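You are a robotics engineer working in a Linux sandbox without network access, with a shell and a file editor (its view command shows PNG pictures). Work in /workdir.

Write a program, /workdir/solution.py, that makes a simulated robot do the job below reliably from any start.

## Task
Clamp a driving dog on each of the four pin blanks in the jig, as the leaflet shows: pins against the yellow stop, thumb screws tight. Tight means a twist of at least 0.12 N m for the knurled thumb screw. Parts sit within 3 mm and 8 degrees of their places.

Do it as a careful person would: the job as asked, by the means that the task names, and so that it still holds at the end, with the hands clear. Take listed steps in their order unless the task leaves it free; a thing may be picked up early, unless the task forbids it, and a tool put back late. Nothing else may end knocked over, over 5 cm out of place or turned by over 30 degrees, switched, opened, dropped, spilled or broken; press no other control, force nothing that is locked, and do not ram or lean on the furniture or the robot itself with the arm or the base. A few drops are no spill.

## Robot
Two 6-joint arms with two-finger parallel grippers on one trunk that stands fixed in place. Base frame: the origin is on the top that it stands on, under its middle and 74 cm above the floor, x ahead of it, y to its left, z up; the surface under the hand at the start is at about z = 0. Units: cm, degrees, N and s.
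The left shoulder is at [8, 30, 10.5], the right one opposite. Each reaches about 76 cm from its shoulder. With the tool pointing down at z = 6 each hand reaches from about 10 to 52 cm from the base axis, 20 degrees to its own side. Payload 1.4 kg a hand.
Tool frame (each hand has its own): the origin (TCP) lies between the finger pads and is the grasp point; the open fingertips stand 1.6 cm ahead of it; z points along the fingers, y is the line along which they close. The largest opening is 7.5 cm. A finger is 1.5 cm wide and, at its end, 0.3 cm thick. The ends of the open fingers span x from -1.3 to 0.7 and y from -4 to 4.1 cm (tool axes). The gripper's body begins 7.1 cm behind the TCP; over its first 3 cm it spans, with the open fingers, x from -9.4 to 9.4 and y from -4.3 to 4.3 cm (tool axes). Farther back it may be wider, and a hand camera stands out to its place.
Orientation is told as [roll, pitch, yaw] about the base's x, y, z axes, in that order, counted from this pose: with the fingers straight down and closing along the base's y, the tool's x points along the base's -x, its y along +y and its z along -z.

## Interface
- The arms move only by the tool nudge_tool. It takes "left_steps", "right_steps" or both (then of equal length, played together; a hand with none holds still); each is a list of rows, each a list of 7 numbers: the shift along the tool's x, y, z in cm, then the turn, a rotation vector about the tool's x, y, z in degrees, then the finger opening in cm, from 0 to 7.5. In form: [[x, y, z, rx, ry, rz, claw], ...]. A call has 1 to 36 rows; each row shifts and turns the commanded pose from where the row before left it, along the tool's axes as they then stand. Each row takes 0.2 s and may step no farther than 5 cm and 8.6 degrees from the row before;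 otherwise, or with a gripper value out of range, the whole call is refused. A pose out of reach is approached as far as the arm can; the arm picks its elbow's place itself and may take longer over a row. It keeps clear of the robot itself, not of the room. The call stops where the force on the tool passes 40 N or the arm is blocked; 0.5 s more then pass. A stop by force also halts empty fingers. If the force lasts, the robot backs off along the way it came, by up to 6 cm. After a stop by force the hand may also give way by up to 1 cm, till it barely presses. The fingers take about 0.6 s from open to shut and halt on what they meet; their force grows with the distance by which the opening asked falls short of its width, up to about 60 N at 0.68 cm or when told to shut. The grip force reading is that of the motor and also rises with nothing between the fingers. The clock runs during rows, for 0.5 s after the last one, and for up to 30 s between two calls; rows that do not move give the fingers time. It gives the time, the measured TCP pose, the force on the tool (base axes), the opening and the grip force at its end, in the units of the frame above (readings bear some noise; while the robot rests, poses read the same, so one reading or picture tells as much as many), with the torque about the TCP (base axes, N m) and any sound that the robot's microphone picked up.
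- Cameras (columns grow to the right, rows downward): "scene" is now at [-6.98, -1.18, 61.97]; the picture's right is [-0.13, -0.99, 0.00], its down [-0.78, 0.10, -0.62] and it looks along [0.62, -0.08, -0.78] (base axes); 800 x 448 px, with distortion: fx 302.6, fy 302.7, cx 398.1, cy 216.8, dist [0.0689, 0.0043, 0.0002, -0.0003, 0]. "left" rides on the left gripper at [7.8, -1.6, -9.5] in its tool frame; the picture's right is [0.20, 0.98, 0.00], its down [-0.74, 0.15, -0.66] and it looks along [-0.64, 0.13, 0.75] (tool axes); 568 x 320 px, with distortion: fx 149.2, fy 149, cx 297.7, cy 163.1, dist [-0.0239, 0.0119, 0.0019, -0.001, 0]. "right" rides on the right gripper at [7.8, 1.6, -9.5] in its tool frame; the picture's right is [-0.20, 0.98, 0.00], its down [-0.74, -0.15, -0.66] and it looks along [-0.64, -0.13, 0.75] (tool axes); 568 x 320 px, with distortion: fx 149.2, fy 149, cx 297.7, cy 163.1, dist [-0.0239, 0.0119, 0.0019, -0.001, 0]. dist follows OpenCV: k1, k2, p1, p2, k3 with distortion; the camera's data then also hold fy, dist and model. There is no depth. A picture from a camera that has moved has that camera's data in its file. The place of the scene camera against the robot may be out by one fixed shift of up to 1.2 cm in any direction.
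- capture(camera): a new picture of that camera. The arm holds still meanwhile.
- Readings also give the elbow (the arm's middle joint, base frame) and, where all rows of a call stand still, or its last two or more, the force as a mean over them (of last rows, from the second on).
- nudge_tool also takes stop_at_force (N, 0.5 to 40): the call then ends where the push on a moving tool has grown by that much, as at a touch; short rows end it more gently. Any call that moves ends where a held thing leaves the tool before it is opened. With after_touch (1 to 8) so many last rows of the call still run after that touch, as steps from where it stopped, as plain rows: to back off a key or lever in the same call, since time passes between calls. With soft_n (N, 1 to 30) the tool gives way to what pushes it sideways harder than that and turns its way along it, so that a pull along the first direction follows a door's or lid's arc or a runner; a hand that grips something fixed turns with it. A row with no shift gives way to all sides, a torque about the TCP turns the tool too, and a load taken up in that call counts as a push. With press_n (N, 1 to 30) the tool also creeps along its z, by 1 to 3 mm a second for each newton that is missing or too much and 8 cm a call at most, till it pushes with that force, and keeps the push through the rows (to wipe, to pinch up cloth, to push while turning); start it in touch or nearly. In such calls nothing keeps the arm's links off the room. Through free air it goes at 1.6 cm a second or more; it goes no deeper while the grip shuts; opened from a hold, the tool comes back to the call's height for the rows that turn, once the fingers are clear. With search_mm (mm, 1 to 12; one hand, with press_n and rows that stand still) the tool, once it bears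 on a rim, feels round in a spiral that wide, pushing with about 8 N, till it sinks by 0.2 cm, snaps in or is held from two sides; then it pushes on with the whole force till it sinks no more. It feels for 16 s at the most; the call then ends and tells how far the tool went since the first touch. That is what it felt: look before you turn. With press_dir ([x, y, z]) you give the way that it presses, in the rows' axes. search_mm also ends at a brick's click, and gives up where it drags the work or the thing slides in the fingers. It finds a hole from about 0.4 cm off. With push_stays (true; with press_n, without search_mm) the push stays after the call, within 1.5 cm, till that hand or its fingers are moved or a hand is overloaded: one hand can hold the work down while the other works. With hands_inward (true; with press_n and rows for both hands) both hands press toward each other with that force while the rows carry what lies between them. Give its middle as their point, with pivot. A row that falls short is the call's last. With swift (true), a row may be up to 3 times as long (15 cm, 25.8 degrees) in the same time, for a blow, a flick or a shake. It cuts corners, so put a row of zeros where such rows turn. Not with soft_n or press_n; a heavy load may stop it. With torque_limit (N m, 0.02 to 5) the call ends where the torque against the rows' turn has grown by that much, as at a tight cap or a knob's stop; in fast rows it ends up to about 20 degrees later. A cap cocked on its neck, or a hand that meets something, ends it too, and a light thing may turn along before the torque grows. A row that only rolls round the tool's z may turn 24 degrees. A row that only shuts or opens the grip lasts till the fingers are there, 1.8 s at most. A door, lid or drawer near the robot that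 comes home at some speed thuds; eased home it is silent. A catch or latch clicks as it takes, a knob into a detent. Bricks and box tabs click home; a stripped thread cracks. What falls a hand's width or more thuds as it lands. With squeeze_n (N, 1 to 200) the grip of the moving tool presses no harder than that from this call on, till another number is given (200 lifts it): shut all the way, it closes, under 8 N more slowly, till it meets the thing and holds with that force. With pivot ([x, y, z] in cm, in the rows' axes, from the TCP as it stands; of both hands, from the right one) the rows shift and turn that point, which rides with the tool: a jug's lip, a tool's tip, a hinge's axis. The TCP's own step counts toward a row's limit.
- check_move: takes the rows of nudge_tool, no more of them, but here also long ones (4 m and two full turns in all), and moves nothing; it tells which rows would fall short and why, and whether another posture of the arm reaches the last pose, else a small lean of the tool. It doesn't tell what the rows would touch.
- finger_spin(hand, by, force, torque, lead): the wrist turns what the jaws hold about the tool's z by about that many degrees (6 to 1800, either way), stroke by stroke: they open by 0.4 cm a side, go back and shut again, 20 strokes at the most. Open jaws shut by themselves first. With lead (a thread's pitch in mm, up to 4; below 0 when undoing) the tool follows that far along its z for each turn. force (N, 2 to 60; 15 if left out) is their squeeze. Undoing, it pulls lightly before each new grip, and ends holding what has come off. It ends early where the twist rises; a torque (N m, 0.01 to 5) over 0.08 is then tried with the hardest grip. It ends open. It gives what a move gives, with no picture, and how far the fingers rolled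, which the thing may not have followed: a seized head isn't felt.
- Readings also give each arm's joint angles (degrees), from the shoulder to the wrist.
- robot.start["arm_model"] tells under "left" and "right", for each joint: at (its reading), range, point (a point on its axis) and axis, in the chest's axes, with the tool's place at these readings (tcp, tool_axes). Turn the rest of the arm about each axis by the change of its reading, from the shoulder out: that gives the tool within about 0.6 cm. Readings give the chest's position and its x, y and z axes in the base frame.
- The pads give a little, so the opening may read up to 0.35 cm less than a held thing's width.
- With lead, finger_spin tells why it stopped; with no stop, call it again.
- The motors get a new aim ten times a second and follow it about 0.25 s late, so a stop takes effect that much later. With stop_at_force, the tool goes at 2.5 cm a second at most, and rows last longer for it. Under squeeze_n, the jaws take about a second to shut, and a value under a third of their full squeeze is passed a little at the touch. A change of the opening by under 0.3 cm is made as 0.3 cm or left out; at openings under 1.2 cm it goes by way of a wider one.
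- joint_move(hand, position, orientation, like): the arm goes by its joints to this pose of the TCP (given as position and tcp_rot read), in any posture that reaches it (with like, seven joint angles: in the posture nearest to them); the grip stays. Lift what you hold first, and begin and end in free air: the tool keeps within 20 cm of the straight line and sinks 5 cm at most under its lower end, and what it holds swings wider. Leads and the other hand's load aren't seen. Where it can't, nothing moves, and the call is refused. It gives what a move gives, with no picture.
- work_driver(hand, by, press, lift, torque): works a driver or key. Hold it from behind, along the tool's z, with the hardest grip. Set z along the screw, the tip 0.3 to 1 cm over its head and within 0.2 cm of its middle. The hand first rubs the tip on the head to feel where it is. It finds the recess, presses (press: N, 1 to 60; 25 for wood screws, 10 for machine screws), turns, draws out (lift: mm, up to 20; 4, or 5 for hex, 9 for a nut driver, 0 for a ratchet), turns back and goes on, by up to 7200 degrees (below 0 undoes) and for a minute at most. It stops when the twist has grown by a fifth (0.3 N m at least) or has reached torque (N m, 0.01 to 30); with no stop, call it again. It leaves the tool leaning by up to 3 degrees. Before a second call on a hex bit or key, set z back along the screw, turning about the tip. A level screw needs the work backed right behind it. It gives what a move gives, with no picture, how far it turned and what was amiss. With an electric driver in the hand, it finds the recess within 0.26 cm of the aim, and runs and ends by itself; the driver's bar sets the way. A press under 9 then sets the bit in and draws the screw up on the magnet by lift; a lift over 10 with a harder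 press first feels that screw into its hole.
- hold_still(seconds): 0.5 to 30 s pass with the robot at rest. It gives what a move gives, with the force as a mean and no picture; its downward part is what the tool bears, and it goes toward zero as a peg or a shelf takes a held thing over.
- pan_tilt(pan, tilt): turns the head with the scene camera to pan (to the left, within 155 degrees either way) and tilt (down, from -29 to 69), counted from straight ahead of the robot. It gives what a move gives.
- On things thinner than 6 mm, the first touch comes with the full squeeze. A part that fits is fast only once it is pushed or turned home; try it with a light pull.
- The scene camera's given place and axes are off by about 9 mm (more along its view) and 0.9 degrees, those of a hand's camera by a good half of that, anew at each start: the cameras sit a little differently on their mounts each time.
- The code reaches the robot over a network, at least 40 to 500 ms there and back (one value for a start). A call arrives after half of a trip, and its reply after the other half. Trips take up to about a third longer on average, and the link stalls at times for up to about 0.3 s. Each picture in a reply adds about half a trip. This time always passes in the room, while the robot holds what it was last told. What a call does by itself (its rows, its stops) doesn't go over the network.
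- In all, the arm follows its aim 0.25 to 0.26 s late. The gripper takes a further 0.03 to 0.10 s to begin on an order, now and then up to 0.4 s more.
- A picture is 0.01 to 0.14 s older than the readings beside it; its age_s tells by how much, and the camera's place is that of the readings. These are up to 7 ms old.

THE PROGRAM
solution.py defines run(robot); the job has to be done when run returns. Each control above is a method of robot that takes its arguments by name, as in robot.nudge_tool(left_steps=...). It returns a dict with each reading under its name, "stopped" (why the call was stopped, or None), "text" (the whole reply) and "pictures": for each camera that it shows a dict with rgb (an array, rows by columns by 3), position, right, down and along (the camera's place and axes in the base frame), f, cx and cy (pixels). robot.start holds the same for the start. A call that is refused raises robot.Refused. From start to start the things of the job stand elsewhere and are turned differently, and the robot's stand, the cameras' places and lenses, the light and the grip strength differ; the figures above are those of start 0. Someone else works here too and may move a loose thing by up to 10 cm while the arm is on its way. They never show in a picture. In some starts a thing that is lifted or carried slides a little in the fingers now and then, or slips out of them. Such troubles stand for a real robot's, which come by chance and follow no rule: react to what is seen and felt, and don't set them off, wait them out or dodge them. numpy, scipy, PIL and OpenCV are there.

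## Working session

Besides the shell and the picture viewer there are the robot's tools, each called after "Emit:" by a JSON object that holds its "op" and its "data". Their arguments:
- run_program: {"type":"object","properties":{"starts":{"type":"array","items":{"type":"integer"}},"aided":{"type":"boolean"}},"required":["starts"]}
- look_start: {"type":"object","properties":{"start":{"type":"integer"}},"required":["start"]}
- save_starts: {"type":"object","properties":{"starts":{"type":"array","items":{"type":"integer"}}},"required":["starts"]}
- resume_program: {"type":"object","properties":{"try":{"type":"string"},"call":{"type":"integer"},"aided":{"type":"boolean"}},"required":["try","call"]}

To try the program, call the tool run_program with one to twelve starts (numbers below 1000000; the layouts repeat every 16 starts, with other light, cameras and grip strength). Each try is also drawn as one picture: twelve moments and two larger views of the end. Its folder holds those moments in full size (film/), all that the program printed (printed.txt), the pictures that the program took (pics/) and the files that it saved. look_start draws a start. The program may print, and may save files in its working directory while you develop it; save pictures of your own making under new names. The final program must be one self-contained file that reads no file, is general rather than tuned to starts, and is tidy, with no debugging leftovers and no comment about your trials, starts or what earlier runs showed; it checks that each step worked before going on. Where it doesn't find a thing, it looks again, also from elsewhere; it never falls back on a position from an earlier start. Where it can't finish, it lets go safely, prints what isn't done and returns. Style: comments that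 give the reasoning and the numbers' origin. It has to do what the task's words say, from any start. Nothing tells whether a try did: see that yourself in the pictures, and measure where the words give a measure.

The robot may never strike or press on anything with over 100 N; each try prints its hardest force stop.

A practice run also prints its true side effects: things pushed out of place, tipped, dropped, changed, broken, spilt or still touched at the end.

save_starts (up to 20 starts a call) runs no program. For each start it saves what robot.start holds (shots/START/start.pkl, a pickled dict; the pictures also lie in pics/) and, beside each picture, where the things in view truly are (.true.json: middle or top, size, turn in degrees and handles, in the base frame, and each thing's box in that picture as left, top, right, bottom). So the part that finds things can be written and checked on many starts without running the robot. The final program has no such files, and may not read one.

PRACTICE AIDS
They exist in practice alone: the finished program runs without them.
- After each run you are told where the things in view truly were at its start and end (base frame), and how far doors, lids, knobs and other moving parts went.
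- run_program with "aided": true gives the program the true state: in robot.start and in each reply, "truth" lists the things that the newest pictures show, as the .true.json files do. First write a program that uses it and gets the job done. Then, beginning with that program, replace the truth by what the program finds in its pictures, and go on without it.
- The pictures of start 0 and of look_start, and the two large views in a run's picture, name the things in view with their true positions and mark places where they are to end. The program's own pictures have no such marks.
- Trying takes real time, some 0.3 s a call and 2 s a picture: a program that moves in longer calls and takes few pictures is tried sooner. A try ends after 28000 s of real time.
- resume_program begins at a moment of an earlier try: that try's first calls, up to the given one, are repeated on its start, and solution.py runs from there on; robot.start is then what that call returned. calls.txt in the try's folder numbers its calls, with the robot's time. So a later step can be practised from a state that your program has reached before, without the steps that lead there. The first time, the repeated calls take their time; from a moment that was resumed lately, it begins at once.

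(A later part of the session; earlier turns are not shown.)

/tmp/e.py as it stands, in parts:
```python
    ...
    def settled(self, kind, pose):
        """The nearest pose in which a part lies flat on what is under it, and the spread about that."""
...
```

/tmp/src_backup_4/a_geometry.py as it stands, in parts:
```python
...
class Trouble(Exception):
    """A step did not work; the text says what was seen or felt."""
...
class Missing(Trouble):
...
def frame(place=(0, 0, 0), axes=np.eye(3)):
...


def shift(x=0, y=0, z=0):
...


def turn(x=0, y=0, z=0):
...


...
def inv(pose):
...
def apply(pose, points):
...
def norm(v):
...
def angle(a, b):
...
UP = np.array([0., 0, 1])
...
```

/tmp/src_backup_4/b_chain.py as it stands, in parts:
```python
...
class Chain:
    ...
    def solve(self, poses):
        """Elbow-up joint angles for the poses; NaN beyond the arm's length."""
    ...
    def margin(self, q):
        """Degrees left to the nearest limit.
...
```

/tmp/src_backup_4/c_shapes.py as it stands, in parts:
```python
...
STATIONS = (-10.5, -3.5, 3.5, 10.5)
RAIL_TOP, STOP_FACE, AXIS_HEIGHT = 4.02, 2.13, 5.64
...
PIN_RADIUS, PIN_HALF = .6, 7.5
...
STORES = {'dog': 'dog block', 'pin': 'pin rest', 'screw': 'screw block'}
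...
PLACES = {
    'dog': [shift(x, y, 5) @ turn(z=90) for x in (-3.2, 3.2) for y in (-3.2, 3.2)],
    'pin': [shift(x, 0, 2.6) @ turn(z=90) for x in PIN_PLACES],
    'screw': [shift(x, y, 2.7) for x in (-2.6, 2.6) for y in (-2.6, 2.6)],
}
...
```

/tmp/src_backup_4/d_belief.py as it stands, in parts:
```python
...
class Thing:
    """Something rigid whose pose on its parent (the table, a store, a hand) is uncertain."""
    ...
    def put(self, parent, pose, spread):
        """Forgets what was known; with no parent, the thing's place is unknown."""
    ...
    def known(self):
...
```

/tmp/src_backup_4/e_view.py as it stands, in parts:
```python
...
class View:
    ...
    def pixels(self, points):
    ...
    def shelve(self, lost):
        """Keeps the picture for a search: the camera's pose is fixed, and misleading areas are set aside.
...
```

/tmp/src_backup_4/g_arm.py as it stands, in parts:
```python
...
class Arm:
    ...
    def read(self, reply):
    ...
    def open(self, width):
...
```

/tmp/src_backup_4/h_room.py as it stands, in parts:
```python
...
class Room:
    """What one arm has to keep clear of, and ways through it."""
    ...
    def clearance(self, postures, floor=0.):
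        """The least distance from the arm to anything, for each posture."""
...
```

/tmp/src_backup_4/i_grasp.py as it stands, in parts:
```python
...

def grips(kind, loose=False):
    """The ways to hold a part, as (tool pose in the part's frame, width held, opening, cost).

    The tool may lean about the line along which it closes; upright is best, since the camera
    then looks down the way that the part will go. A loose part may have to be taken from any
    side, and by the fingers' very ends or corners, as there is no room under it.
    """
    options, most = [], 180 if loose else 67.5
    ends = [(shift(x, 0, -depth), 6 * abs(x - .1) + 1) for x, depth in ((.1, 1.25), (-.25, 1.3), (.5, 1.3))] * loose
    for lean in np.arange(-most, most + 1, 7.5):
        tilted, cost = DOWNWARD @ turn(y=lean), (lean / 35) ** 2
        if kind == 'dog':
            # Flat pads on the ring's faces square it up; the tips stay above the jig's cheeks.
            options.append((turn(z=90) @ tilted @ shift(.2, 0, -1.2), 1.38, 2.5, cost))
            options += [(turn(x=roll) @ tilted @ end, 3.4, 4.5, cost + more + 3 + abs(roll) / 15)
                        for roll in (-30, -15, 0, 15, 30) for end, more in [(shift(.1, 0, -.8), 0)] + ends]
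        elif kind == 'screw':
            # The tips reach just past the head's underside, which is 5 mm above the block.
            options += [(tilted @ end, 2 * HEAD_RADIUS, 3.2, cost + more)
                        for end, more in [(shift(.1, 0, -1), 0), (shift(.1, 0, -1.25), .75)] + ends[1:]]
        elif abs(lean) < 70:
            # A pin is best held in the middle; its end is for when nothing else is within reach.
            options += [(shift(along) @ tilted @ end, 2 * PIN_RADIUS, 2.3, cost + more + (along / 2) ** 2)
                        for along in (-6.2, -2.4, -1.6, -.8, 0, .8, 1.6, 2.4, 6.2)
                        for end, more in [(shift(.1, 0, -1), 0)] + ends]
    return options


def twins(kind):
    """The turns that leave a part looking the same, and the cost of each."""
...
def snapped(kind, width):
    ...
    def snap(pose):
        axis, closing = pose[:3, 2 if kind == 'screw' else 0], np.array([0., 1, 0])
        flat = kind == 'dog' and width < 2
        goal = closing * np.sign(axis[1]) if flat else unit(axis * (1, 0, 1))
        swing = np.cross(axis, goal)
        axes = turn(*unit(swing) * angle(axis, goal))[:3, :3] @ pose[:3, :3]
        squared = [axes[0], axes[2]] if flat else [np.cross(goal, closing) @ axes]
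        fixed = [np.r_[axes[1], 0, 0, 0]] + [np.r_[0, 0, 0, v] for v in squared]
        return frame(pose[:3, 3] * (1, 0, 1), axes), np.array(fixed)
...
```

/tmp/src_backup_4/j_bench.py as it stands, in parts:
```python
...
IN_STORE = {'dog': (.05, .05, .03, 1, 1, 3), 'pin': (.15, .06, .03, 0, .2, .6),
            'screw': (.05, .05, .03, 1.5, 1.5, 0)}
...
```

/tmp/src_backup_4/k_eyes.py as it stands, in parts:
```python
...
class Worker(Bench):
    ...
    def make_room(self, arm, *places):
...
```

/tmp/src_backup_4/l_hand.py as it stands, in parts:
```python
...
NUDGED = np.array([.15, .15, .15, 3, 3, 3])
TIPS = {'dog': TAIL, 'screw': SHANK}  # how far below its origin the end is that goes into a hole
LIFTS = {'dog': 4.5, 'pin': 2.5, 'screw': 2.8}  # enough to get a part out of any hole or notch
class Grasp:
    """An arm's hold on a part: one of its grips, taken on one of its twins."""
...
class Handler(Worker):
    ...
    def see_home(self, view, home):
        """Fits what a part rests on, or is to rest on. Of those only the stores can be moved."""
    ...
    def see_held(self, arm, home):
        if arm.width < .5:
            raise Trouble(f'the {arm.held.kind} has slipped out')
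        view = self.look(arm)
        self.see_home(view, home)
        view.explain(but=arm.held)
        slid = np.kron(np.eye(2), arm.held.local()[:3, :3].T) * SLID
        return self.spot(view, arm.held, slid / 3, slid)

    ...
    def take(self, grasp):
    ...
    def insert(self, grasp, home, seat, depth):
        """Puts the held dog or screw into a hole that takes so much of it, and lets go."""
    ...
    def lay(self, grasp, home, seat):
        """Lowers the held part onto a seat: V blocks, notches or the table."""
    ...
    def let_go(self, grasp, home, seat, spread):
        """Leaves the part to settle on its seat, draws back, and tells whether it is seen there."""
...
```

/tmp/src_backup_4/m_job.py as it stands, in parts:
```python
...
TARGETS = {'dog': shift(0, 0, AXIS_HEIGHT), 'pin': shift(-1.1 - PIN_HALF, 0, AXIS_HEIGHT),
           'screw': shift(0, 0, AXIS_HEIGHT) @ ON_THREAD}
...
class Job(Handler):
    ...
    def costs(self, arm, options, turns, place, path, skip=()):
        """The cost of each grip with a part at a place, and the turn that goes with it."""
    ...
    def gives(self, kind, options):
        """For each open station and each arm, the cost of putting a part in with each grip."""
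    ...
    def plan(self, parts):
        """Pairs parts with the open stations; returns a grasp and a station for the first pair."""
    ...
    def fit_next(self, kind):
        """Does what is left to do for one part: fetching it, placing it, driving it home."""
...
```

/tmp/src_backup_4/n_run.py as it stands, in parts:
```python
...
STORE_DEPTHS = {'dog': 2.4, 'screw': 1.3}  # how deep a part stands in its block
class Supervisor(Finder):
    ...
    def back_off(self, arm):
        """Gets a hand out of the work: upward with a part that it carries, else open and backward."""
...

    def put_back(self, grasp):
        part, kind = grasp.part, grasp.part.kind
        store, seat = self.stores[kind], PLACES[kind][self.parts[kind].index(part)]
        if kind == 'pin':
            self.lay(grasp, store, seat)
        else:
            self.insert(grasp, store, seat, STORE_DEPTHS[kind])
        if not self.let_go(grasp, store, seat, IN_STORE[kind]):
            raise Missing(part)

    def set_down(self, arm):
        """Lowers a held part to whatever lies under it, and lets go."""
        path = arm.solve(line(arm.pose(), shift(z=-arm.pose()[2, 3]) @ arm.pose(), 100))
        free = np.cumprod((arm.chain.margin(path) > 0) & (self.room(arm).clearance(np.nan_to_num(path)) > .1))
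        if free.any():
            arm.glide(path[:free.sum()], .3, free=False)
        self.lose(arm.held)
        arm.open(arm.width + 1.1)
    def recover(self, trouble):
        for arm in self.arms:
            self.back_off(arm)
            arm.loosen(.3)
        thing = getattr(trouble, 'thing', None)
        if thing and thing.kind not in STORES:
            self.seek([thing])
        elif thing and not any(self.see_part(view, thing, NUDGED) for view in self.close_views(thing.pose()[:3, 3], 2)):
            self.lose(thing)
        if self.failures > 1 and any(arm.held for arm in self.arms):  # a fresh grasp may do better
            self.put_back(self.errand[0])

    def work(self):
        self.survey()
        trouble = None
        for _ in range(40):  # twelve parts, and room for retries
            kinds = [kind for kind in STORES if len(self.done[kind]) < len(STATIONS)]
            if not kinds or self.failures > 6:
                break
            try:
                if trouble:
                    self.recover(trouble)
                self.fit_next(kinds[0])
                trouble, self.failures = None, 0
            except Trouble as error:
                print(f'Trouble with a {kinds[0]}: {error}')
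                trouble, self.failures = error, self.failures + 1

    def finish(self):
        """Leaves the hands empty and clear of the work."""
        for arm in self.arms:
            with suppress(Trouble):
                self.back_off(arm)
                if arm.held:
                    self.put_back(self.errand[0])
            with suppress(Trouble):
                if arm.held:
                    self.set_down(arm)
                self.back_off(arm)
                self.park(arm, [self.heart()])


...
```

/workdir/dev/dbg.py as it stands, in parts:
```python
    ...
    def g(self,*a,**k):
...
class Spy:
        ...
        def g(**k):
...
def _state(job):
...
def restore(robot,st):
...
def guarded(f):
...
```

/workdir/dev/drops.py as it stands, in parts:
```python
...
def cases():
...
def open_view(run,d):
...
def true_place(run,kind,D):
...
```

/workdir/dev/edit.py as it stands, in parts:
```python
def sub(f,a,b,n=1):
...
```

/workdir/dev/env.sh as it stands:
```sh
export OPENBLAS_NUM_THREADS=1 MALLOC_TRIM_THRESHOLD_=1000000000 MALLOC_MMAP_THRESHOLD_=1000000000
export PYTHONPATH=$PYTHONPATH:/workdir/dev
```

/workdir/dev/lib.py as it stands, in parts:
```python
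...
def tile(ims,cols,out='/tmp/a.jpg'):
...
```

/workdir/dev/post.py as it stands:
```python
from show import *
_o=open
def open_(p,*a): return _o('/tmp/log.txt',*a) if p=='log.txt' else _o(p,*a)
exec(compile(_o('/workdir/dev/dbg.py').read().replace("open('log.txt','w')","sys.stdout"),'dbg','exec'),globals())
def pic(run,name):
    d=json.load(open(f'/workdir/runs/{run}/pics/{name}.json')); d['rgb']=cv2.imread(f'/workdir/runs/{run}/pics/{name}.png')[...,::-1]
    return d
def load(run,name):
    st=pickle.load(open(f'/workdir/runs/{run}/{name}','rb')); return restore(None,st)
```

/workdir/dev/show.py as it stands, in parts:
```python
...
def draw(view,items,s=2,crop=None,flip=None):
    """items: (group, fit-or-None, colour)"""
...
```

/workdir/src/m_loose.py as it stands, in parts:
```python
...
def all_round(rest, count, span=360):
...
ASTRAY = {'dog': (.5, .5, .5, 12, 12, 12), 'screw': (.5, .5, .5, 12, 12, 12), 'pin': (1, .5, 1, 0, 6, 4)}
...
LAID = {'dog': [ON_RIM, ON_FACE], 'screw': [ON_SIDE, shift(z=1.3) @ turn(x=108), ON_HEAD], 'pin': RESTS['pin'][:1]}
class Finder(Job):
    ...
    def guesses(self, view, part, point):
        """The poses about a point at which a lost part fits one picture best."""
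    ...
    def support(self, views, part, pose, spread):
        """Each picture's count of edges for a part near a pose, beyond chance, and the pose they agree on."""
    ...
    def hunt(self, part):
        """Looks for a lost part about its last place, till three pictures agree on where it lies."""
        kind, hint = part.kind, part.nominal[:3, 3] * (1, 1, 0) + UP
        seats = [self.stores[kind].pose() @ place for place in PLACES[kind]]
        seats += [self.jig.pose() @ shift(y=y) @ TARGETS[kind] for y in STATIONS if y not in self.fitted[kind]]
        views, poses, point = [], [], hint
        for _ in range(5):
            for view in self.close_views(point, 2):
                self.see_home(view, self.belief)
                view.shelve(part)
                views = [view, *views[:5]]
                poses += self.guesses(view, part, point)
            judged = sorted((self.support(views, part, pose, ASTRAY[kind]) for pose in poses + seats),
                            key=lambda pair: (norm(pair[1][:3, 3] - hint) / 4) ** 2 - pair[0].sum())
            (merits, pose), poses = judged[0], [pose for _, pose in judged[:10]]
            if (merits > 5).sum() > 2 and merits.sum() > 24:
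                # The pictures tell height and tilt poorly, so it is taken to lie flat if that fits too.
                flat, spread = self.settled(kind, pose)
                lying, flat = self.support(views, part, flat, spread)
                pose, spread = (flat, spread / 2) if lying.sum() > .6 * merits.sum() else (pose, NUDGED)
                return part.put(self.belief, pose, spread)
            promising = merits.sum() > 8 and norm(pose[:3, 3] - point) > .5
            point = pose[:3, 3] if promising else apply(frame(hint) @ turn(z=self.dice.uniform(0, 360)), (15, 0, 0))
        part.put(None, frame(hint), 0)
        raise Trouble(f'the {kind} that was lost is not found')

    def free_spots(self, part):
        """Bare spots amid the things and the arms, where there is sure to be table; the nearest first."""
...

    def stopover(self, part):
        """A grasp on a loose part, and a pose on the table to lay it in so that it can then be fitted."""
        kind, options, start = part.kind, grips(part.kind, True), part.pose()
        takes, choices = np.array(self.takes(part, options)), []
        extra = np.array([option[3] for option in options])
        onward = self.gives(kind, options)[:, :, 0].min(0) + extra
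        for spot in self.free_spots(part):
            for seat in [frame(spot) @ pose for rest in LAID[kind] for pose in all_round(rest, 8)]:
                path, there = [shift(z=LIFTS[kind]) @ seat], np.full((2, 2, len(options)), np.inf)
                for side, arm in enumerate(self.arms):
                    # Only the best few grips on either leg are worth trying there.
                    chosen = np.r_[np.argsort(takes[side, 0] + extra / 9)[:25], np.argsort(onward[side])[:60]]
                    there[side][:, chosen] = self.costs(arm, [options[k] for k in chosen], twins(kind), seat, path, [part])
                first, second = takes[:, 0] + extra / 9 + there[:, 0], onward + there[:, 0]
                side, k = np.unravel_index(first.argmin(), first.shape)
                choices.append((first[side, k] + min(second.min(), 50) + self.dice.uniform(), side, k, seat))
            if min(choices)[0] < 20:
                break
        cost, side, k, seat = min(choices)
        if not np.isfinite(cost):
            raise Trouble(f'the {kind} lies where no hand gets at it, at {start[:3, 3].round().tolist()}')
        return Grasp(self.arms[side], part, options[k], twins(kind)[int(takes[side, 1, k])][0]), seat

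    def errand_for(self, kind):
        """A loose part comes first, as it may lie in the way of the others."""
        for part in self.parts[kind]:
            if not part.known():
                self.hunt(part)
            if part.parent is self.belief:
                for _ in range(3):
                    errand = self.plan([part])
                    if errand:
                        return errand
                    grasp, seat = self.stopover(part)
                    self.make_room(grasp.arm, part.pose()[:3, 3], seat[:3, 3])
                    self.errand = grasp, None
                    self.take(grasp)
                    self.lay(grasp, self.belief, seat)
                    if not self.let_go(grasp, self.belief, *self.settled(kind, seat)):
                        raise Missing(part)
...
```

```bash
cd /workdir; . dev/env.sh; cat > dev/find_test.py <<'EOF'
from drops import *
import post; post.log=lambda *a:None
C=cases(); sel=[int(a) for a in sys.argv[1:]] or range(len(C))
for n in sel:
    run,kind,D=C[n]; t=true_place(run,kind,D); c=np.array(t['centre'],float); row=f'{n} {run[4:]} {kind}:'
    V=[]; t0=time.time()
    J=load(run,D[-1][1]); part=[p for p in J.parts[kind] if not p.known()][0]
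    for d in D[:3]:
        j,v=open_view(run,d); j.see_home(v,j.belief); p=[p for p in j.parts[kind] if not p.known()][0]; v.shelve(p)
        v.belief,v.things=J.belief,J.things; v.eye=Thing(J.belief,'camera',J.belief,v.eye.pose(),[.07]*3+[.2]*3); V.append(v)
    hint=(D[0][5][:3,3]+c)/2*(1,1,0)
    seats=[J.stores[kind].pose()@p for p in PLACES[kind]]
    G=[J.support(V,part,p,ASTRAY[kind]) for p in seats+[p for v in V for p in J.guesses(v,part,hint)]]
    G.sort(key=lambda g:(norm(g[1][:3,3]-hint)/4)**2-sum(g[0]))
    mid={'dog':(0,0,-1.35),'screw':(0,0,-.9),'pin':(0,0,0)}[kind]
    say=lambda m,pose:f"{m.round()} e {norm(apply(pose,mid)-c):.2f} z {pose[2,3]:.2f} tilt {angle(pose[:3,0 if kind=='pin' else 2],UP):.0f}"
    m,pose=G[0]; flat,spread=J.settled(kind,pose); l,flat=J.support(V,part,flat,spread)
    print(row,say(m,pose),'| flat',say(l,flat),'true z',c[2],f'{time.time()-t0:.0f}s',flush=True)
    pose,spread=(flat,spread/2) if l.sum()>.6*m.sum() else (pose,NUDGED)
    part.put(J.belief,pose,spread); J.robot=None; pickle.dump(post._state(J),open(f'/tmp/found{n}.pkl','wb'))
EOF
cd dev; (timeout 570 python find_test.py 0 1 2 3 4 5 6 7 8 > /tmp/f0.txt 2>&1 &); timeout 570 python find_test.py 9 10 11 12 13 14 15 16 17; sleep 10; cat /tmp/f0.txt
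```

```text
9 start4 dog: [19. 20. 22.] e 0.75 z 1.69 tilt 97 | flat [10. 10. 22.] e 0.66 z 1.70 tilt 71 true z 1.6 53s
10 start4 screw: [14. 16.  9.] e 0.84 z 0.78 tilt 179 | flat [12. 16.  4.] e 0.80 z 0.50 tilt 180 true z 1.4 28s
11 start4 pin: [10. 28. 48.] e 0.71 z 2.40 tilt 90 | flat [11. 13. 49.] e 0.49 z 2.58 tilt 89 true z 2.6 47s
12 start5 pin: [31. 10.  8.] e 0.64 z 0.85 tilt 91 | flat [28.  9.  8.] e 0.39 z 0.60 tilt 90 true z 0.6 50s
13 start5 screw: [12.  9. 18.] e 0.68 z 0.71 tilt 178 | flat [12.  8. 18.] e 0.67 z 0.52 tilt 179 true z 1.4 22s
14 start5 dog: [39. 38. 33.] e 0.50 z 2.44 tilt 72 | flat [42. 45. 34.] e 0.49 z 2.57 tilt 72 true z 2.1 48s
15 start7 dog: [2. 1. 3.] e 2.90 z 6.42 tilt 19 | flat [ 0. -0. -0.] e 1.91 z 3.36 tilt 0 true z 2.4 51s
16 start7 pin: [11. 12. 18.] e 2.57 z 0.65 tilt 92 | flat [ 5. 19. 16.] e 1.35 z 2.60 tilt 92 true z 2.6 51s
17 start7 screw: [22. 10.  9.] e 0.48 z 0.90 tilt 173 | flat [15. 15. 11.] e 0.10 z 0.52 tilt 180 true z 1.4 25s
0 start0 dog: [13.  9. 15.] e 0.22 z 1.60 tilt 92 | flat [12.  8. 16.] e 0.16 z 1.56 tilt 90 true z 1.5 46s
1 start0 pin: [11. 25. 12.] e 1.14 z 0.18 tilt 90 | flat [ 9. 22. 12.] e 1.00 z 0.58 tilt 90 true z 0.6 51s
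2 start0 screw: [ 5. -0.  8.] e 0.47 z 1.47 tilt 167 | flat [ 5.  6. 11.] e 0.31 z 1.35 tilt 179 true z 2.2 21s
3 start1 screw: [11. 10. 11.] e 0.84 z 2.76 tilt 85 | flat [5. 5. 6.] e 0.84 z 2.81 tilt 90 true z 2.8 22s
4 start1 pin: [ 6. 14. 32.] e 1.25 z 2.40 tilt 90 | flat [10. 20. 28.] e 1.32 z 2.57 tilt 90 true z 2.6 47s
5 start1 dog: [-0. 19. 43.] e 1.00 z 6.58 tilt 22 | flat [-0. -1.  4.] e 2.30 z 5.30 tilt 0 true z 5.4 49s
6 start3 screw: [13.  9. 12.] e 1.19 z 0.90 tilt 179 | flat [14. 11. 12.] e 0.99 z 0.52 tilt 180 true z 1.4 26s
7 start3 pin: [ 6.  7. 30.] e 1.05 z 3.95 tilt 96 | flat [ 4.  2. 29.] e 0.67 z 3.28 tilt 91 true z 3.2 49s
8 start3 dog: [21. 27. 30.] e 1.20 z 1.62 tilt 88 | flat [13. 15. 15.] e 1.35 z 1.71 tilt 71 true z 1.6 47s
```

```bash
cd /workdir; . dev/env.sh; sed -i 's/lying.sum() > .6 \* merits/lying.sum() > .75 * merits/' src/m_loose.py; sed -i 's/l.sum()>.6\*/l.sum()>.75*/' dev/find_test.py; cat > dev/plan_test.py <<'EOF'
from drops import *
import post; post.log=lambda *a:None
for n in map(int,sys.argv[1:]):
    J=restore(None,pickle.load(open(f'/tmp/found{n}.pkl','rb')))
    parts=[p for k in J.parts.values() for p in k if p.parent is J.belief]; part=parts[0]; kind=part.kind
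    # the steps before it are taken as done
    for k in list(STORES)[:list(STORES).index(kind)]:
        for p,y in zip(J.parts[k],STATIONS):
            p.put(J.jig,shift(y=y)@(TARGETS[k] if k=='dog' else shift(STOP_FACE-PIN_HALF,0,AXIS_HEIGHT)),0); J.fitted[k][y]=p
    row=f'{n} {kind} at {part.pose()[:3,3].round(1)} tilt {angle(part.pose()[:3,0 if kind=="pin" else 2],UP):.0f}:'
    for _ in range(4):
        t0=time.time(); e=J.plan([part]); row+=f' plan {time.time()-t0:.0f}s'
        if e:
            g,y=e; row+=f' OK {g.arm.side} lean {angle((part.pose()@g.hold)[:3,2],-UP):.0f} w {g.width} y {y}'; break
        t0=time.time()
        try: g,seat=J.stopover(part)
        except Trouble as t: row+=f' TROUBLE {t} {time.time()-t0:.0f}s'; break
        row+=f' stop {time.time()-t0:.0f}s {g.arm.side} lean {angle((part.pose()@g.hold)[:3,2],-UP):.0f} w {g.width} -> {seat[:3,3].round(1)} tilt {angle(seat[:3,0 if kind=="pin" else 2],UP):.0f};'
        part.put(J.belief,*J.settled(kind,seat))
    print(row,flush=True)
EOF
cd dev; python find_test.py 8 9 > /dev/null; (timeout 450 python plan_test.py 0 1 2 3 4 5 6 7 8 > /tmp/f0.txt 2>&1 &); timeout 450 python plan_test.py 9 10 11 12 13 14 16 17; sleep 5; cat /tmp/f0.txt
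```

```text
9 dog at [ 33.5 -34.7   1.7] tilt 97: plan 2s stop 2s right lean 22 w 1.38 -> [13.1 -6.5  1.7] tilt 71; plan 1s OK right lean 49 w 1.38 y -3.5
Traceback (most recent call last):
  File "/workdir/dev/plan_test.py", line 16, in <module>
    try: g,seat=J.stopover(part)
                ~~~~~~~~~~^^^^^^
  File "/workdir/src/m_loose.py", line 139, in stopover
    if min(choices)[0] < 20:
       ~~~^^^^^^^^^
ValueError: The truth value of an array with more than one element is ambiguous. Use a.any() or a.all()Traceback (most recent call last):
  File "/workdir/dev/plan_test.py", line 16, in <module>
    try: g,seat=J.stopover(part)
                ~~~~~~~~~~^^^^^^
  File "/workdir/src/m_loose.py", line 139, in stopover
    if min(choices)[0] < 20:
       ~~~^^^^^^^^^
ValueError: The truth value of an array with more than one element is ambiguous. Use a.any() or a.all()
```

```bash
cd /workdir; . dev/env.sh; python - <<'EOF'
s=open('src/m_loose.py').read()
a=s.index("    def stopover(self, part):"); b=s.index("    def errand_for")
s=s[:a]+'''    def stopover(self, part):
        """A grasp on a loose part, and a pose on the table to lay it in so that it can then be fitted."""
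        kind, options = part.kind, grips(part.kind, True)
        extra = np.array([option[3] for option in options])
        takes, turns = np.array(self.takes(part, options)).transpose(1, 0, 2)
        takes, onward = takes + extra / 9, self.gives(kind, options)[:, :, 0].min(0) + extra
        least, best = np.inf, None
        for spot in self.free_spots(part):
            for seat in [frame(spot) @ pose for rest in LAID[kind] for pose in all_round(rest, 8)]:
                there = np.full(takes.shape, np.inf)
                for side, arm in enumerate(self.arms):
                    # Only the best few grips on either leg are worth trying there.
                    chosen = np.r_[np.argsort(takes[side])[:25], np.argsort(onward[side])[:60]]
                    there[side, chosen] = self.costs(arm, [options[k] for k in chosen], twins(kind), seat,
                                                     [shift(z=LIFTS[kind]) @ seat], [part])[0]
                side, k = np.unravel_index((takes + there).argmin(), takes.shape)
                cost = (takes + there).min() + min((there + onward).min(), 50) + self.dice.uniform()
                if cost < least:
                    least = cost
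                    best = Grasp(self.arms[side], part, options[k], twins(kind)[int(turns[side, k])][0]), seat
            if least < 20:
                break
        if not best:
            raise Trouble(f'the {kind} lies where no hand gets at it')
        return best

'''+s[b:]
open('src/m_loose.py','w').write(s)
EOF
cd dev; (timeout 550 python plan_test.py 0 1 2 3 4 5 6 7 8 > /tmp/f0.txt 2>&1 &); timeout 550 python plan_test.py 9 10 11 12 13 14 16 17; sleep 20; cat /tmp/f0.txt
```

```text
9 dog at [ 33.5 -34.7   1.7] tilt 97: plan 2s stop 2s right lean 22 w 1.38 -> [13.1 -6.5  1.7] tilt 71; plan 1s OK right lean 49 w 1.38 y -3.5
10 screw at [ 29.5 -34.6   0.5] tilt 180: plan 5s stop 12s right lean 45 w 2.18 -> [ 15.6 -12.4   1.3] tilt 108; plan 4s OK right lean 53 w 2.18 y 3.5
11 pin at [33.1 23.6  2.6] tilt 89: plan 34s OK left lean 9 w 1.2 y 10.5
12 pin at [30.6 14.5  0.6] tilt 90: plan 30s OK left lean 0 w 1.2 y 10.5
13 screw at [ 16.1 -47.1   0.5] tilt 179: plan 4s stop 11s right lean 45 w 2.18 -> [ 15.3 -12.5   1.3] tilt 108; plan 4s OK right lean 46 w 2.18 y -10.5
14 dog at [ 30.5 -16.8   2.6] tilt 72: plan 1s TROUBLE the dog lies where no hand gets at it 5s
16 pin at [33.8 28.6  2.6] tilt 92: plan 32s OK left lean 9 w 1.2 y 10.5
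17 screw at [ 26.  -38.7   0.5] tilt 180: plan 4s stop 11s right lean 45 w 2.18 -> [ 15.3 -12.4   1.3] tilt 108; plan 4s OK right lean 46 w 2.18 y -10.5
0 dog at [30.7  0.5  1.6] tilt 90: plan 2s TROUBLE the dog lies where no hand gets at it 3s
1 pin at [62.6  0.5  0.6] tilt 90: plan 31s stop 36s left lean 45 w 1.2 -> [36.1 13.   0.6] tilt 90; plan 30s OK left lean 8 w 1.2 y -10.5
2 screw at [29.6  5.3  1.4] tilt 179: plan 4s stop 33s right lean 1 w 2.18 -> [20.7  3.6  0.5] tilt 180; plan 4s stop 35s right lean 45 w 2.18 -> [ 24.7 -19.    1.3] tilt 108; plan 4s OK right lean 37 w 2.18 y -10.5
```

```bash
sleep 200; cat /tmp/f0.txt; pgrep -fa plan_test; sed -n 1,120p /workdir/src/b_chain.py
```

```text
0 dog at [30.7  0.5  1.6] tilt 90: plan 2s TROUBLE the dog lies where no hand gets at it 3s
1 pin at [62.6  0.5  0.6] tilt 90: plan 31s stop 36s left lean 45 w 1.2 -> [36.1 13.   0.6] tilt 90; plan 30s OK left lean 8 w 1.2 y -10.5
2 screw at [29.6  5.3  1.4] tilt 179: plan 4s stop 33s right lean 1 w 2.18 -> [20.7  3.6  0.5] tilt 180; plan 4s stop 35s right lean 45 w 2.18 -> [ 24.7 -19.    1.3] tilt 108; plan 4s OK right lean 37 w 2.18 y -10.5
3 screw at [ 29.  -41.3   2.8] tilt 85: plan 5s OK right lean 32 w 2.18 y 10.5
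4 pin at [30.1 15.8  2.6] tilt 90: plan 33s OK left lean 9 w 1.2 y 3.5
5 dog at [ 35.  -41.7   6.6] tilt 22: plan 1s OK right lean 22 w 1.38 y -10.5
6 screw at [ 14.8 -58.6   0.5] tilt 180: plan 4s stop 59s right lean 45 w 2.18 -> [ 9.4 10.5  1.3] tilt 108; plan 3s OK left lean 30 w 2.18 y 10.5
7 pin at [23.9 -1.2  3.3] tilt 91: plan 23s OK right lean 1 w 1.2 y -10.5
8 dog at [ 26.9 -55.2   1.6] tilt 88: plan 1s TROUBLE the dog lies where no hand gets at it 2s
# -------------------------------------------------------------------------------- kinematics

JOINTS = [0, 1, 3, 4, 5, 6]  # of the seven angles in a reading, the third never moves
SQUARE = np.array([0., 0, 90, 0, 90, 0])  # upper arm upright, forearm and tool straight ahead
TIP = 1.6  # the fingertips stand this far ahead of the TCP


def hand_balls():
    """Balls that fill the gripper, as (x, y, z, radius, finger) with the fingers shut.

    A finger is a wedge whose outline was measured in the hand cameras' pictures; the body's
    sizes are those of the robot's description.
    """
    balls = []
    for z in (1.45, 1, .5, 0, -.6, -1.3, -2.1, -3, -4, -5, -6.2):
        back = np.interp(-z, (-1.6, 3.7, 4.8), (-.8, -4.6, -9.4))
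        front = np.interp(-z, (-1.6, 1.3), (.5, .7))
        radius = np.interp(-z, (-1.6, 1.3, 5), (.15, .4, 1.35))
        count = int((front - back - 2 * radius) / max(.6, 1.5 * radius)) + 2
        for x in np.linspace(back + radius, front - radius, count):
            balls += [(x, side * radius, z, radius, side) for side in (-1, 1)]
    balls += [(x, y, -8.3, 1.5, 0) for x in (-8, -5.6, -3.2, -.7) for y in (-2.9, 0, 2.9)]
    balls += [(-4.4, 0, z, 3.3, 0) for z in (-11, -14, -17)]
    return np.array(balls + [(-8, 0, -10, 1.6, 0)])


HAND_BALLS = hand_balls()
# (link, ahead of the base axis, height, radius) in the square posture, from the scene pictures
LINK_BALLS = np.array(
    [(0, 0, 3, 4.6), (0, 1, 9.5, 5), (1, 2, 16, 3.6), (1, 2, 21, 3.6), (1, 2, 26, 4),
     (1, 2, 31, 5), (1, 2, 37, 5.5), (2, 5, 43, 5.8), (2, 12, 44, 4.5), (2, 17, 44, 4.2),
     (2, 22, 44, 4.2), (2, 27, 43.5, 4.5), (3, 30, 46, 4), (3, 34, 48.5, 3.8)])


class Chain:
    """One arm as its motors see it: poses from joint angles and back, for many at once."""

    def __init__(self, start, side):
        model = start['arm_model'][side]
        chest = frame(start['chest position'], np.transpose(start['chest axes']))
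        self.low, self.high = np.array(model['range'], float)[JOINTS].T
        self.zero = np.array(model['at'])[JOINTS]
        self.points = apply(chest, model['point'])[JOINTS]
        self.axes = unit(np.array(model['axis'])[JOINTS] @ chest[:3, :3].T)
        axes = Rotation.from_matrix(np.transpose(model['tool_axes'])).as_matrix()
        self.tcp = chest @ frame(model['tcp'], axes)
        # Counted from the square posture, the links' lengths can be read off directly.
        self.points, self.axes, self.tcp = self.joints(SQUARE)
        self.zero = SQUARE
        self.base = self.points[0]

    def links(self, q):
        """How each link has moved from the posture self.zero."""
        a = np.radians(q - self.zero)[..., None, None]
        k = np.cross(np.eye(3), self.axes[:, None])
        links = np.zeros(a.shape[:-2] + (4, 4))
        links[..., :3, :3] = np.eye(3) + np.sin(a) * k + (1 - np.cos(a)) * (k @ k)
        links[..., :3, 3] = self.points - (links[..., :3, :3] @ self.points[..., None])[..., 0]
        links[..., 3, 3] = 1
        for j in range(1, 6):
            links[..., j, :, :] = links[..., j - 1, :, :] @ links[..., j, :, :]
        return links

    def tool(self, q):
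        return self.links(q)[..., 5, :, :] @ self.tcp

    def joints(self, q):
        """Each joint's point and axis, and the tool's pose."""
        links = self.links(q)
        points = (links[:, :3, :3] @ self.points[..., None])[..., 0] + links[:, :3, 3]
        return points, (links[:, :3, :3] @ self.axes[..., None])[..., 0], links[5] @ self.tcp

    def jacobian(self, q):
        """The tool's step, in its own axes, for a degree of each joint."""
        points, axes, tool = self.joints(q)
        moves = np.radians(np.cross(axes, tool[:3, 3] - points))
        return np.c_[moves @ tool[:3, :3], axes @ tool[:3, :3]].T

    def solve(self, poses):
        """Elbow-up joint angles for the poses; NaN beyond the arm's length."""
        shoulder, elbow, wrist, crossing = self.points[1:5].copy()
        crossing[2] = self.points[5, 2]  # where the last two joints' axes meet
        upper, fore, neck = norm(elbow - shoulder), norm(wrist - elbow), crossing[0] - wrist[0]
        w = poses[..., :3, :3] @ apply(inv(self.tcp), crossing) + poses[..., :3, 3] - self.base
        swing = np.arctan2(w[..., 1], w[..., 0])
        a = poses[..., :3, :3] @ self.tcp[:3, :3].T
        c, s = np.cos(swing)[..., None], np.sin(swing)[..., None]
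        ahead, aside = c * a[..., 0, :] + s * a[..., 1, :], c * a[..., 1, :] - s * a[..., 0, :]
        pitch = np.arctan2(-a[..., 2, 0], ahead[..., 0])
        yaw = np.arcsin(np.clip(aside[..., 0], -1, 1))
        roll = np.arctan2(-aside[..., 2], aside[..., 1])
        r = norm(w[..., :2]) - neck * np.cos(pitch) - (shoulder - self.base)[0]
        z = w[..., 2] + neck * np.sin(pitch) - (shoulder - self.base)[2]
        bend = (r * r + z * z - upper ** 2 - fore ** 2) / (2 * upper * fore)
        bend = np.arccos(np.where(abs(bend) < 1, bend, np.nan))
        lean = np.arctan2(r, z) - np.arctan2(fore * np.sin(bend), upper + fore * np.cos(bend))
        bend = bend + np.arcsin((wrist - elbow)[2] / fore) - np.pi / 2
        q = np.stack([swing, lean, bend, pitch - lean - bend, yaw, roll], -1)
        return SQUARE + np.degrees(q) * np.sign(self.axes.sum(1))

    def margin(self, q):
        """Degrees left to the nearest limit.

        The elbow is kept from straightening (at 14) and the shoulder from leaning far back,
        where no camera has looked.
        """
        low = np.maximum(self.low, (-180, -45, 20, -180, 10, -180))
        return np.nan_to_num(np.minimum(q - low, self.high - q).min(-1), nan=-99)

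    def balls(self, q, hand):
        """Centres of the link balls and then of the hand's balls, for each posture in q."""
        links = self.links(q)
        own = links[..., LINK_BALLS[:, 0].astype(int), :3, :]
        x, y = self.base[0] + LINK_BALLS[:, 1:2], self.base[1]
        arm = own[..., 0] * x + own[..., 1] * y + own[..., 2] * LINK_BALLS[:, 2:3] + own[..., 3]
        tool = links[..., 5, :, :] @ self.tcp
        held = hand[:, :3] @ np.swapaxes(tool[..., :3, :3], -1, -2) + tool[..., None, :3, 3]
        return np.concatenate([arm, held], -2), np.r_[LINK_BALLS[:, 3], hand[:, 3]]
```

```bash
cd /workdir; . dev/env.sh; cat > /tmp/t1.py <<'EOF'
from drops import *
import post; post.log=lambda *a:None
ims=[]
C=cases()
for n in (0,8,14):
    J=restore(None,pickle.load(open(f'/tmp/found{n}.pkl','rb')))
    part=[p for k in J.parts.values() for p in k if p.parent is J.belief][0]
    o=grips('dog',True); T=np.array(J.takes(part,o))
    print(n,'in jig',(inv(J.jig.pose())@part.pose()).round(2)[:3].tolist(),'finite takes',np.isfinite(T[:,0]).sum(1))
    for arm in J.arms:
        room=Room(J,arm,2.5,[part],alone=True); best=[]
        for opening in (2.5,4.5):
            room=Room(J,arm,opening,[part],alone=True)
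            H=np.array([x[0] for x in o if x[2]==opening]); tools=part.pose()@np.array([t for t,_ in twins('dog')])@H[:,None]
            q=arm.solve(tools).reshape(-1,6); ok=arm.chain.margin(q)>3
            if ok.any():
                c=room.clearance(q[ok]); print('  ',arm.side,opening,ok.sum(),np.sort(c)[-5:])
    run,kind,D=C[n]
    for d in D[:2]:
        j,v=open_view(run,d); u=v.pixels(apply(inv(v.eye.pose()),part.pose()[:3,3]))
        ims.append(draw(v,[],4,(u[0]-60,u[1]-50,120,100)))
tile(ims,3)
EOF
cd dev; python /tmp/t1.py
```

```text
0 in jig [[0.0, 0.57, 0.82, -5.52], [0.01, 0.82, -0.57, -11.85], [-1.0, 0.01, -0.0, 1.55]] finite takes [0 0]
   left 4.5 508 [-0.    0.07  0.08  0.14  0.18]
   right 4.5 248 [-0.01  0.06  0.07  0.12  0.15]
8 in jig [[-0.16, -0.03, 0.99, 0.42], [0.99, 0.01, 0.16, -18.55], [-0.01, 1.0, 0.03, 1.62]] finite takes [0 0]
   right 2.5 27 [-0.08 -0.06 -0.04 -0.03 -0.02]
   right 4.5 130 [-0.8  -0.74 -0.74 -0.74 -0.74]
14 in jig [[-0.05, -0.31, 0.95, -4.46], [1.0, -0.02, 0.05, 0.25], [0.0, 0.95, 0.31, 2.54]] finite takes [0 0]
   left 2.5 19 [-0.37 -0.33 -0.31 -0.06  0.02]
   left 4.5 230 [-1.71 -1.7  -1.69 -1.67 -1.67]
   right 2.5 13 [-0.37 -0.33 -0.3  -0.05  0.01]
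   right 4.5 56 [-1.77 -1.76 -1.76 -1.74 -1.72]
```

View /tmp/a.jpg

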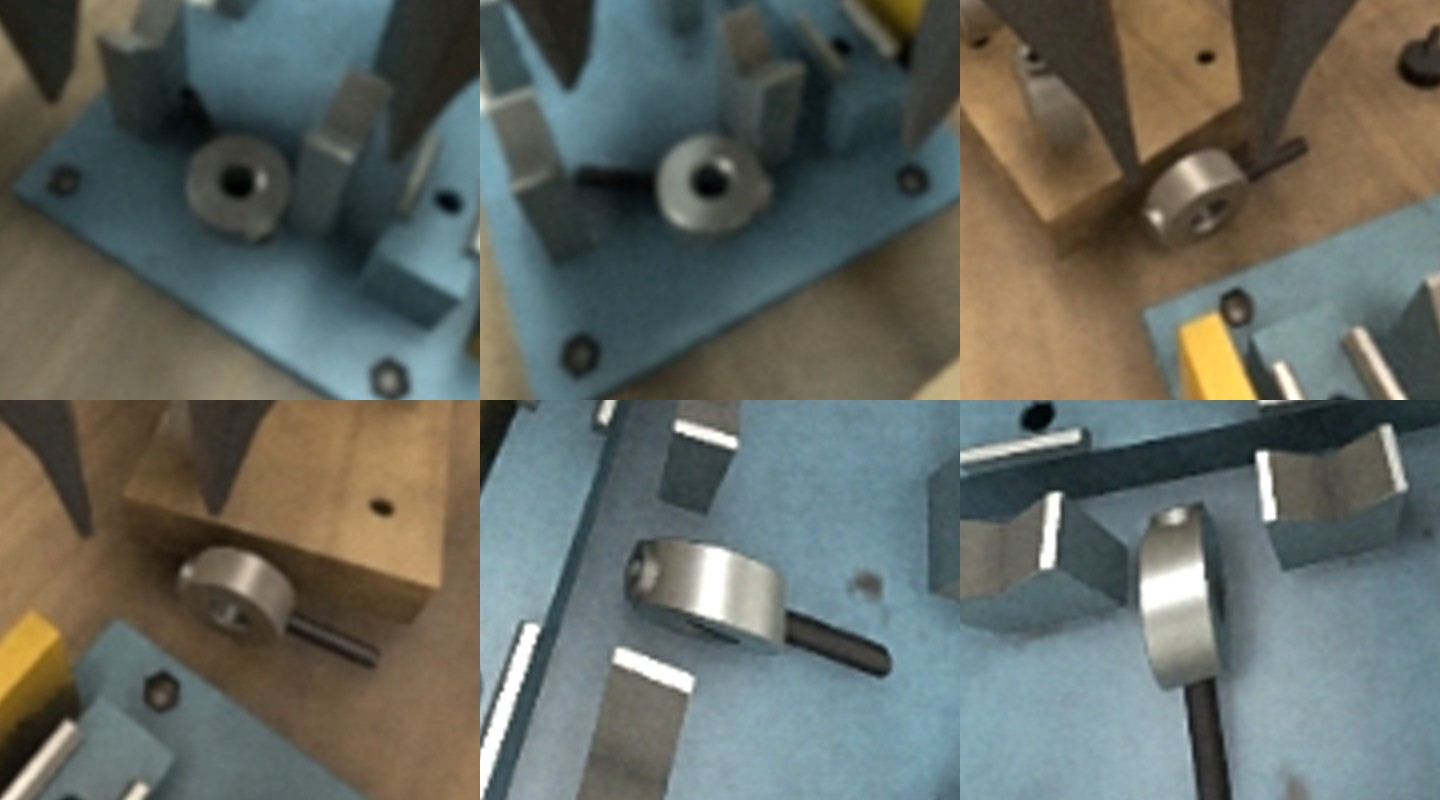

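```bash
cd /workdir; . dev/env.sh; cat > /tmp/e.py <<'EOF'
from edit import sub
f='i_grasp.py'
sub(f,"""def grips(kind, loose=False):""","""# Where a loose part can be held by its tail or shank, as (distance below its origin, turn about that).
STEMS = {'dog': [(down, yaw) for down in (2.7, 3.5) for yaw in range(0, 180, 15)], 'screw': [(1.6, 0)], 'pin': []}


def grips(kind, loose=False):""")
sub(f,"""        if kind == 'dog':
            # Flat pads""","""        options += [(shift(z=-down) @ turn(z=yaw) @ tilted @ end, .6, 1.7, 30 + more)
                    for down, yaw in STEMS[kind] for end, more in ends[:2]]
        if kind == 'dog':
            # Flat pads""")
sub(f,"""        axis, closing = pose[:3, 2 if kind == 'screw' else 0], np.array([0., 1, 0])
        flat = kind == 'dog' and width < 2
""","""        axis, closing = pose[:3, 2 if kind == 'screw' or width < 1 else 0], np.array([0., 1, 0])
        flat = kind == 'dog' and 1 < width < 2
""")
sub('l_hand.py',"arm.width < .5","arm.width < EMPTY")
sub('n_run.py',"arm.width < .5","arm.width < EMPTY")
sub('l_hand.py',"TIPS = {","EMPTY = .25  # shut fingers read less than this only with nothing between them\nTIPS = {")
EOF
python /tmp/e.py; grep -h "w 0\.[0-4]" runs/025_start102/log.txt | head -3 | cut -c1-150; cd dev; (timeout 550 python plan_test.py 0 2 6 > /tmp/f0.txt 2>&1 &); timeout 550 python plan_test.py 8 14 9 10 13; sleep 20; cat /tmp/f0.txt
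```

```text
      move right n=14 short [-0.09 -0.84  1.26 -0.4  -0.26 -0.09] q [-45.8  32.1  61.4  77.1  97.1  41.4] tw 0.04 w 2.5 lead [-0.49 -1.05 -0.8  -1.15 
      move right n=7 short [-0.09  0.18 -1.    0.32 -0.   -0.25] q [-46.7  30.4  69.1  71.1  96.7  39.9] tw 0.02 w 1.36 lead [-0.43 -1.26 -1.05 -1.04 
      move right n=27 short [-0.33 -0.01 -0.24 -0.31  0.02 -0.46] q [  9.7   5.   91.5  79.6  84.2 -81.3] tw 0.01 w 1.36 lead [-0.43 -1.27 -1.05 -1.04
8 dog at [ 26.9 -55.2   1.6] tilt 88: plan 5s stop 7s right lean 9 w 0.6 -> [11.   8.1  1.7] tilt 71; plan 4s OK right lean 34 w 1.38 y 10.5
14 dog at [ 30.5 -16.8   2.6] tilt 72: plan 5s stop 6s right lean 18 w 0.6 -> [13.2 -7.   1.7] tilt 71; plan 5s OK left lean 34 w 1.38 y 3.5
9 dog at [ 33.5 -34.7   1.7] tilt 97: plan 6s stop 7s right lean 22 w 1.38 -> [13.9 -3.7  1.7] tilt 71; plan 5s OK right lean 49 w 1.38 y -3.5
10 screw at [ 29.5 -34.6   0.5] tilt 180: plan 8s stop 16s right lean 45 w 0.6 -> [ 15.6 -12.4   1.3] tilt 108; plan 6s OK right lean 53 w 2.18 y 3.5
13 screw at [ 16.1 -47.1   0.5] tilt 179: plan 6s stop 15s right lean 37 w 0.6 -> [ 15.3 -12.5   1.3] tilt 108; plan 7s OK left lean 45 w 2.18 y 10.5
0 dog at [30.7  0.5  1.6] tilt 90: plan 6s TROUBLE the dog lies where no hand gets at it 6s
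2 screw at [29.6  5.3  1.4] tilt 179: plan 7s stop 16s left lean 52 w 0.6 -> [20.7  3.6  1.3] tilt 108; plan 6s OK right lean 45 w 2.18 y -10.5
```

```bash
cd /workdir; grep -n -B3 -A12 "STOPPED" runs/025_start102/log.txt | cut -c1-260 | head -50; cat runs/025_start102/printed.txt | head; grep -n "" runs/025_start102/calls.txt | sed -n '1,3p' | cut -c1-200
```

```text
183-   trim left 0.014
184-   grip 1.36
185-      move right n=7 short [ 0.07 -0.63 -0.91  0.19  0.    0.02] q [-41.9  45.2  47.2  69.7 109.3  44.9] tw 0.0 w 1.36 lead [-0.29 -1.32 -1.81 -0.56 -0.61 -0.63  0.39  0.99  0.05  1.35  0.85  0.75]
186:STOPPED stopped in row 5 (right hand): the held thing left the tool; the commanded pose is now the measured one
187-   TEXT stopped in row 5 (right hand): the held thing left the tool; the commanded pose is now the measured one
188-RECOVER right arm: stopped in row 5 (right hand): the held thing left the tool; the commanded pose is now the measured one ['fit_next', 'place', 'insert', 'bring', 'go', 'glide', 'move', 'send']
189-SAVED trouble89.pkl call 89
190-SAVED dog3_1.pkl call 90
191-Traceback (most recent call last):
192-  File "solution.py", line 2108, in run
193-    try: f(Spy(robot))
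194-         ~^^^^^^^^^^^^
195-  File "solution.py", line 2002, in run
196-    job.work()
197-    ~~~~~~~~^^
198-  File "solution.py", line 1979, in work
Trouble with a dog: right arm: stopped in row 5 (right hand): the held thing left the tool; the commanded pose is now the measured one
    ~~~~~~~~~~^^^^^^
  File "solution.py", line 1881, in fetch
    errand = self.plan(kind)
  File "solution.py", line 2021, in g
    r=f(self,*a,**k)
  File "solution.py", line 1696, in plan
    total = takes[:, None, :, 0] + gives[None, :, :, 0] + [option[3] for option in options]
            ~~~~~^^^^^^^^^^^^^^^
IndexError: too many indices for array: array is 1-dimensional, but 3 were indexed
1:1 6.7 s capture
2:2 8.4 s capture
3:3 10.2 s capture
```

```bash
cd /workdir; . dev/env.sh; python - <<'EOF'
from edit import sub
s=open('src/m_loose.py').read()
a=s.index("    def errand_for")
s=s[:a]+'''    def turn_over(self, part):
        grasp, seat = self.stopover(part)
        self.errand = grasp, None
        self.make_room(grasp.arm, part.pose()[:3, 3], seat[:3, 3])
        self.take(grasp)
        self.lay(grasp, self.belief, seat)
        if not self.let_go(grasp, self.belief, *self.settled(part.kind, seat)):
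            raise Missing(part)

    def errand_for(self, kind):
        """A loose part comes first, as it may lie in the way of the others."""
        for part in self.parts[kind]:
            if not part.known():
                self.hunt(part)
            if part.parent is self.belief:
                errand = self.plan([part])
                for _ in range(3):
                    if not errand:
                        self.turn_over(part)
                        errand = self.plan([part])
                return errand
        return super().errand_for(kind)


'''
open('src/m_loose.py','w').write(s)
f='n_run.py'
sub(f,'''    def put_back(self, grasp):
        part, kind = grasp.part, grasp.part.kind
        store, seat = self.stores[kind], PLACES[kind][self.parts[kind].index(part)]
        if kind == 'pin':
            self.lay(grasp, store, seat)
        else:
            self.insert(grasp, store, seat, STORE_DEPTHS[kind])
        if not self.let_go(grasp, store, seat, IN_STORE[kind]):
            raise Missing(part)

''','''    def put_back(self, grasp):
        """Returns the held part to its store or, failing that, sets it down where it is."""
        arm, part, kind = grasp.arm, grasp.part, grasp.part.kind
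        store, seat = self.stores[kind], PLACES[kind][self.parts[kind].index(part)]
        with suppress(Trouble):
            self.make_room(arm, store.pose()[:3, 3])
            if kind == 'pin':
                self.lay(grasp, store, seat)
            else:
                self.insert(grasp, store, seat, STORE_DEPTHS[kind])
            self.let_go(grasp, store, seat, IN_STORE[kind])
        self.back_off(arm)
        if arm.held:
            self.set_down(arm)
            self.back_off(arm)

''')
sub(f,'''        if self.failures > 1 and any(arm.held for arm in self.arms):  # a fresh grasp may do better
            self.put_back(self.errand[0])
''','''        if any(arm.held for arm in self.arms):
            grasp, station = self.errand
            if self.failures > 1 or station is None:  # a fresh grasp may do better
                self.put_back(grasp)
''')
sub(f,'''            with suppress(Trouble):
                if arm.held:
                    self.set_down(arm)
                self.back_off(arm)
                self.park''','''            with suppress(Trouble):
                if arm.held:
                    self.set_down(arm)
                self.back_off(arm)
                self.park''')
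sub(f,"except Trouble as error:","except (Trouble, self.robot.Refused, np.linalg.LinAlgError) as error:")
EOF
cat > dev/x10.py <<'EOF'
# resume from a saved state: dev/resume.txt names the pickle
def run(robot):
    st=pickle.load(open(RESUME,'rb')); job=restore(robot,st)
    for a in job.arms: a.read(robot.start)
    job.survey=lambda:None
    if 'trouble' in RESUME:
        job.failures=1; job.recover(Trouble('resumed'))
    if 'ONLY' in globals():
        trouble=None
        for _ in range(8):
            try:
                if trouble: job.recover(trouble)
                job.fit_next(ONLY); break
            except Trouble as e:
                print('Trouble',e); trouble=e; job.failures+=1
    else: job.work()
    job.finish(); print(job.done)
run=guarded(run)
EOF
cat dev/build.py; ls runs/025_start102/*.pkl; sed -n '86,91p' runs/025_start102/calls.txt; grep -l restore dev/x*.py; cat dev/x7.py
```

```text
import glob,sys
src=''.join(open(f).read() for f in sorted(glob.glob('/workdir/src/[a-y]_*.py')))
for f in sys.argv[1:]: src+='\n'+open(f).read()
open('/workdir/solution.py','w').write(src.rstrip()+'\n')
runs/025_start102/dog0.pkl
runs/025_start102/dog1.pkl
runs/025_start102/dog2.pkl
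runs/025_start102/dog3.pkl
runs/025_start102/dog3_1.pkl
runs/025_start102/rec.pkl
runs/025_start102/trouble89.pkl
86 149.1 s nudge_tool
87 151.7 s nudge_tool
88 154.5 s nudge_tool
89 155.4 s joint_move
90 156.8 s nudge_tool
dev/x10.py
dev/x3.py
dev/x4.py
def run(robot):
    job=Job(robot); a=job.arms[1]; rng=np.random.default_rng(0); out=[]
    hand=a.hand(2.3)
    while len(out)<160:
        pose=shift(*a.chain.base[:2])@turn(z=rng.uniform(-25,25))@shift(rng.uniform(7,15),0,rng.uniform(6,10))@turn(z=rng.uniform(-35,35))@DOWNWARD@turn(rng.normal(0,10),rng.normal(0,12))
        q=a.chain.solve(pose)
        if a.chain.margin(q)<2: continue
        c,r=a.chain.balls(q,hand); n=len(LINK_BALLS)
        d=norm(c[n:,None]-c[:6])-r[n:,None]-r[:6]; k=np.unravel_index(d.argmin(),d.shape)
        if not -3.5<d.min()<2.5: continue
        rows=[[*gap(a.reading,pose).round(2).tolist(),2.3]]
        t=robot.check_move(right_steps=rows)['text']
        out.append((q,d.min(),k,t))
    import pickle; pickle.dump((out,len(hand)),open('chk.pkl','wb'))
```

```bash
cd /workdir; . dev/env.sh; echo "RESUME='/workdir/runs/025_start102/trouble89.pkl'; ONLY='dog'" > /tmp/r.py; python dev/build.py dev/dbg.py /tmp/r.py dev/x10.py
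```

```text
(no output)
```

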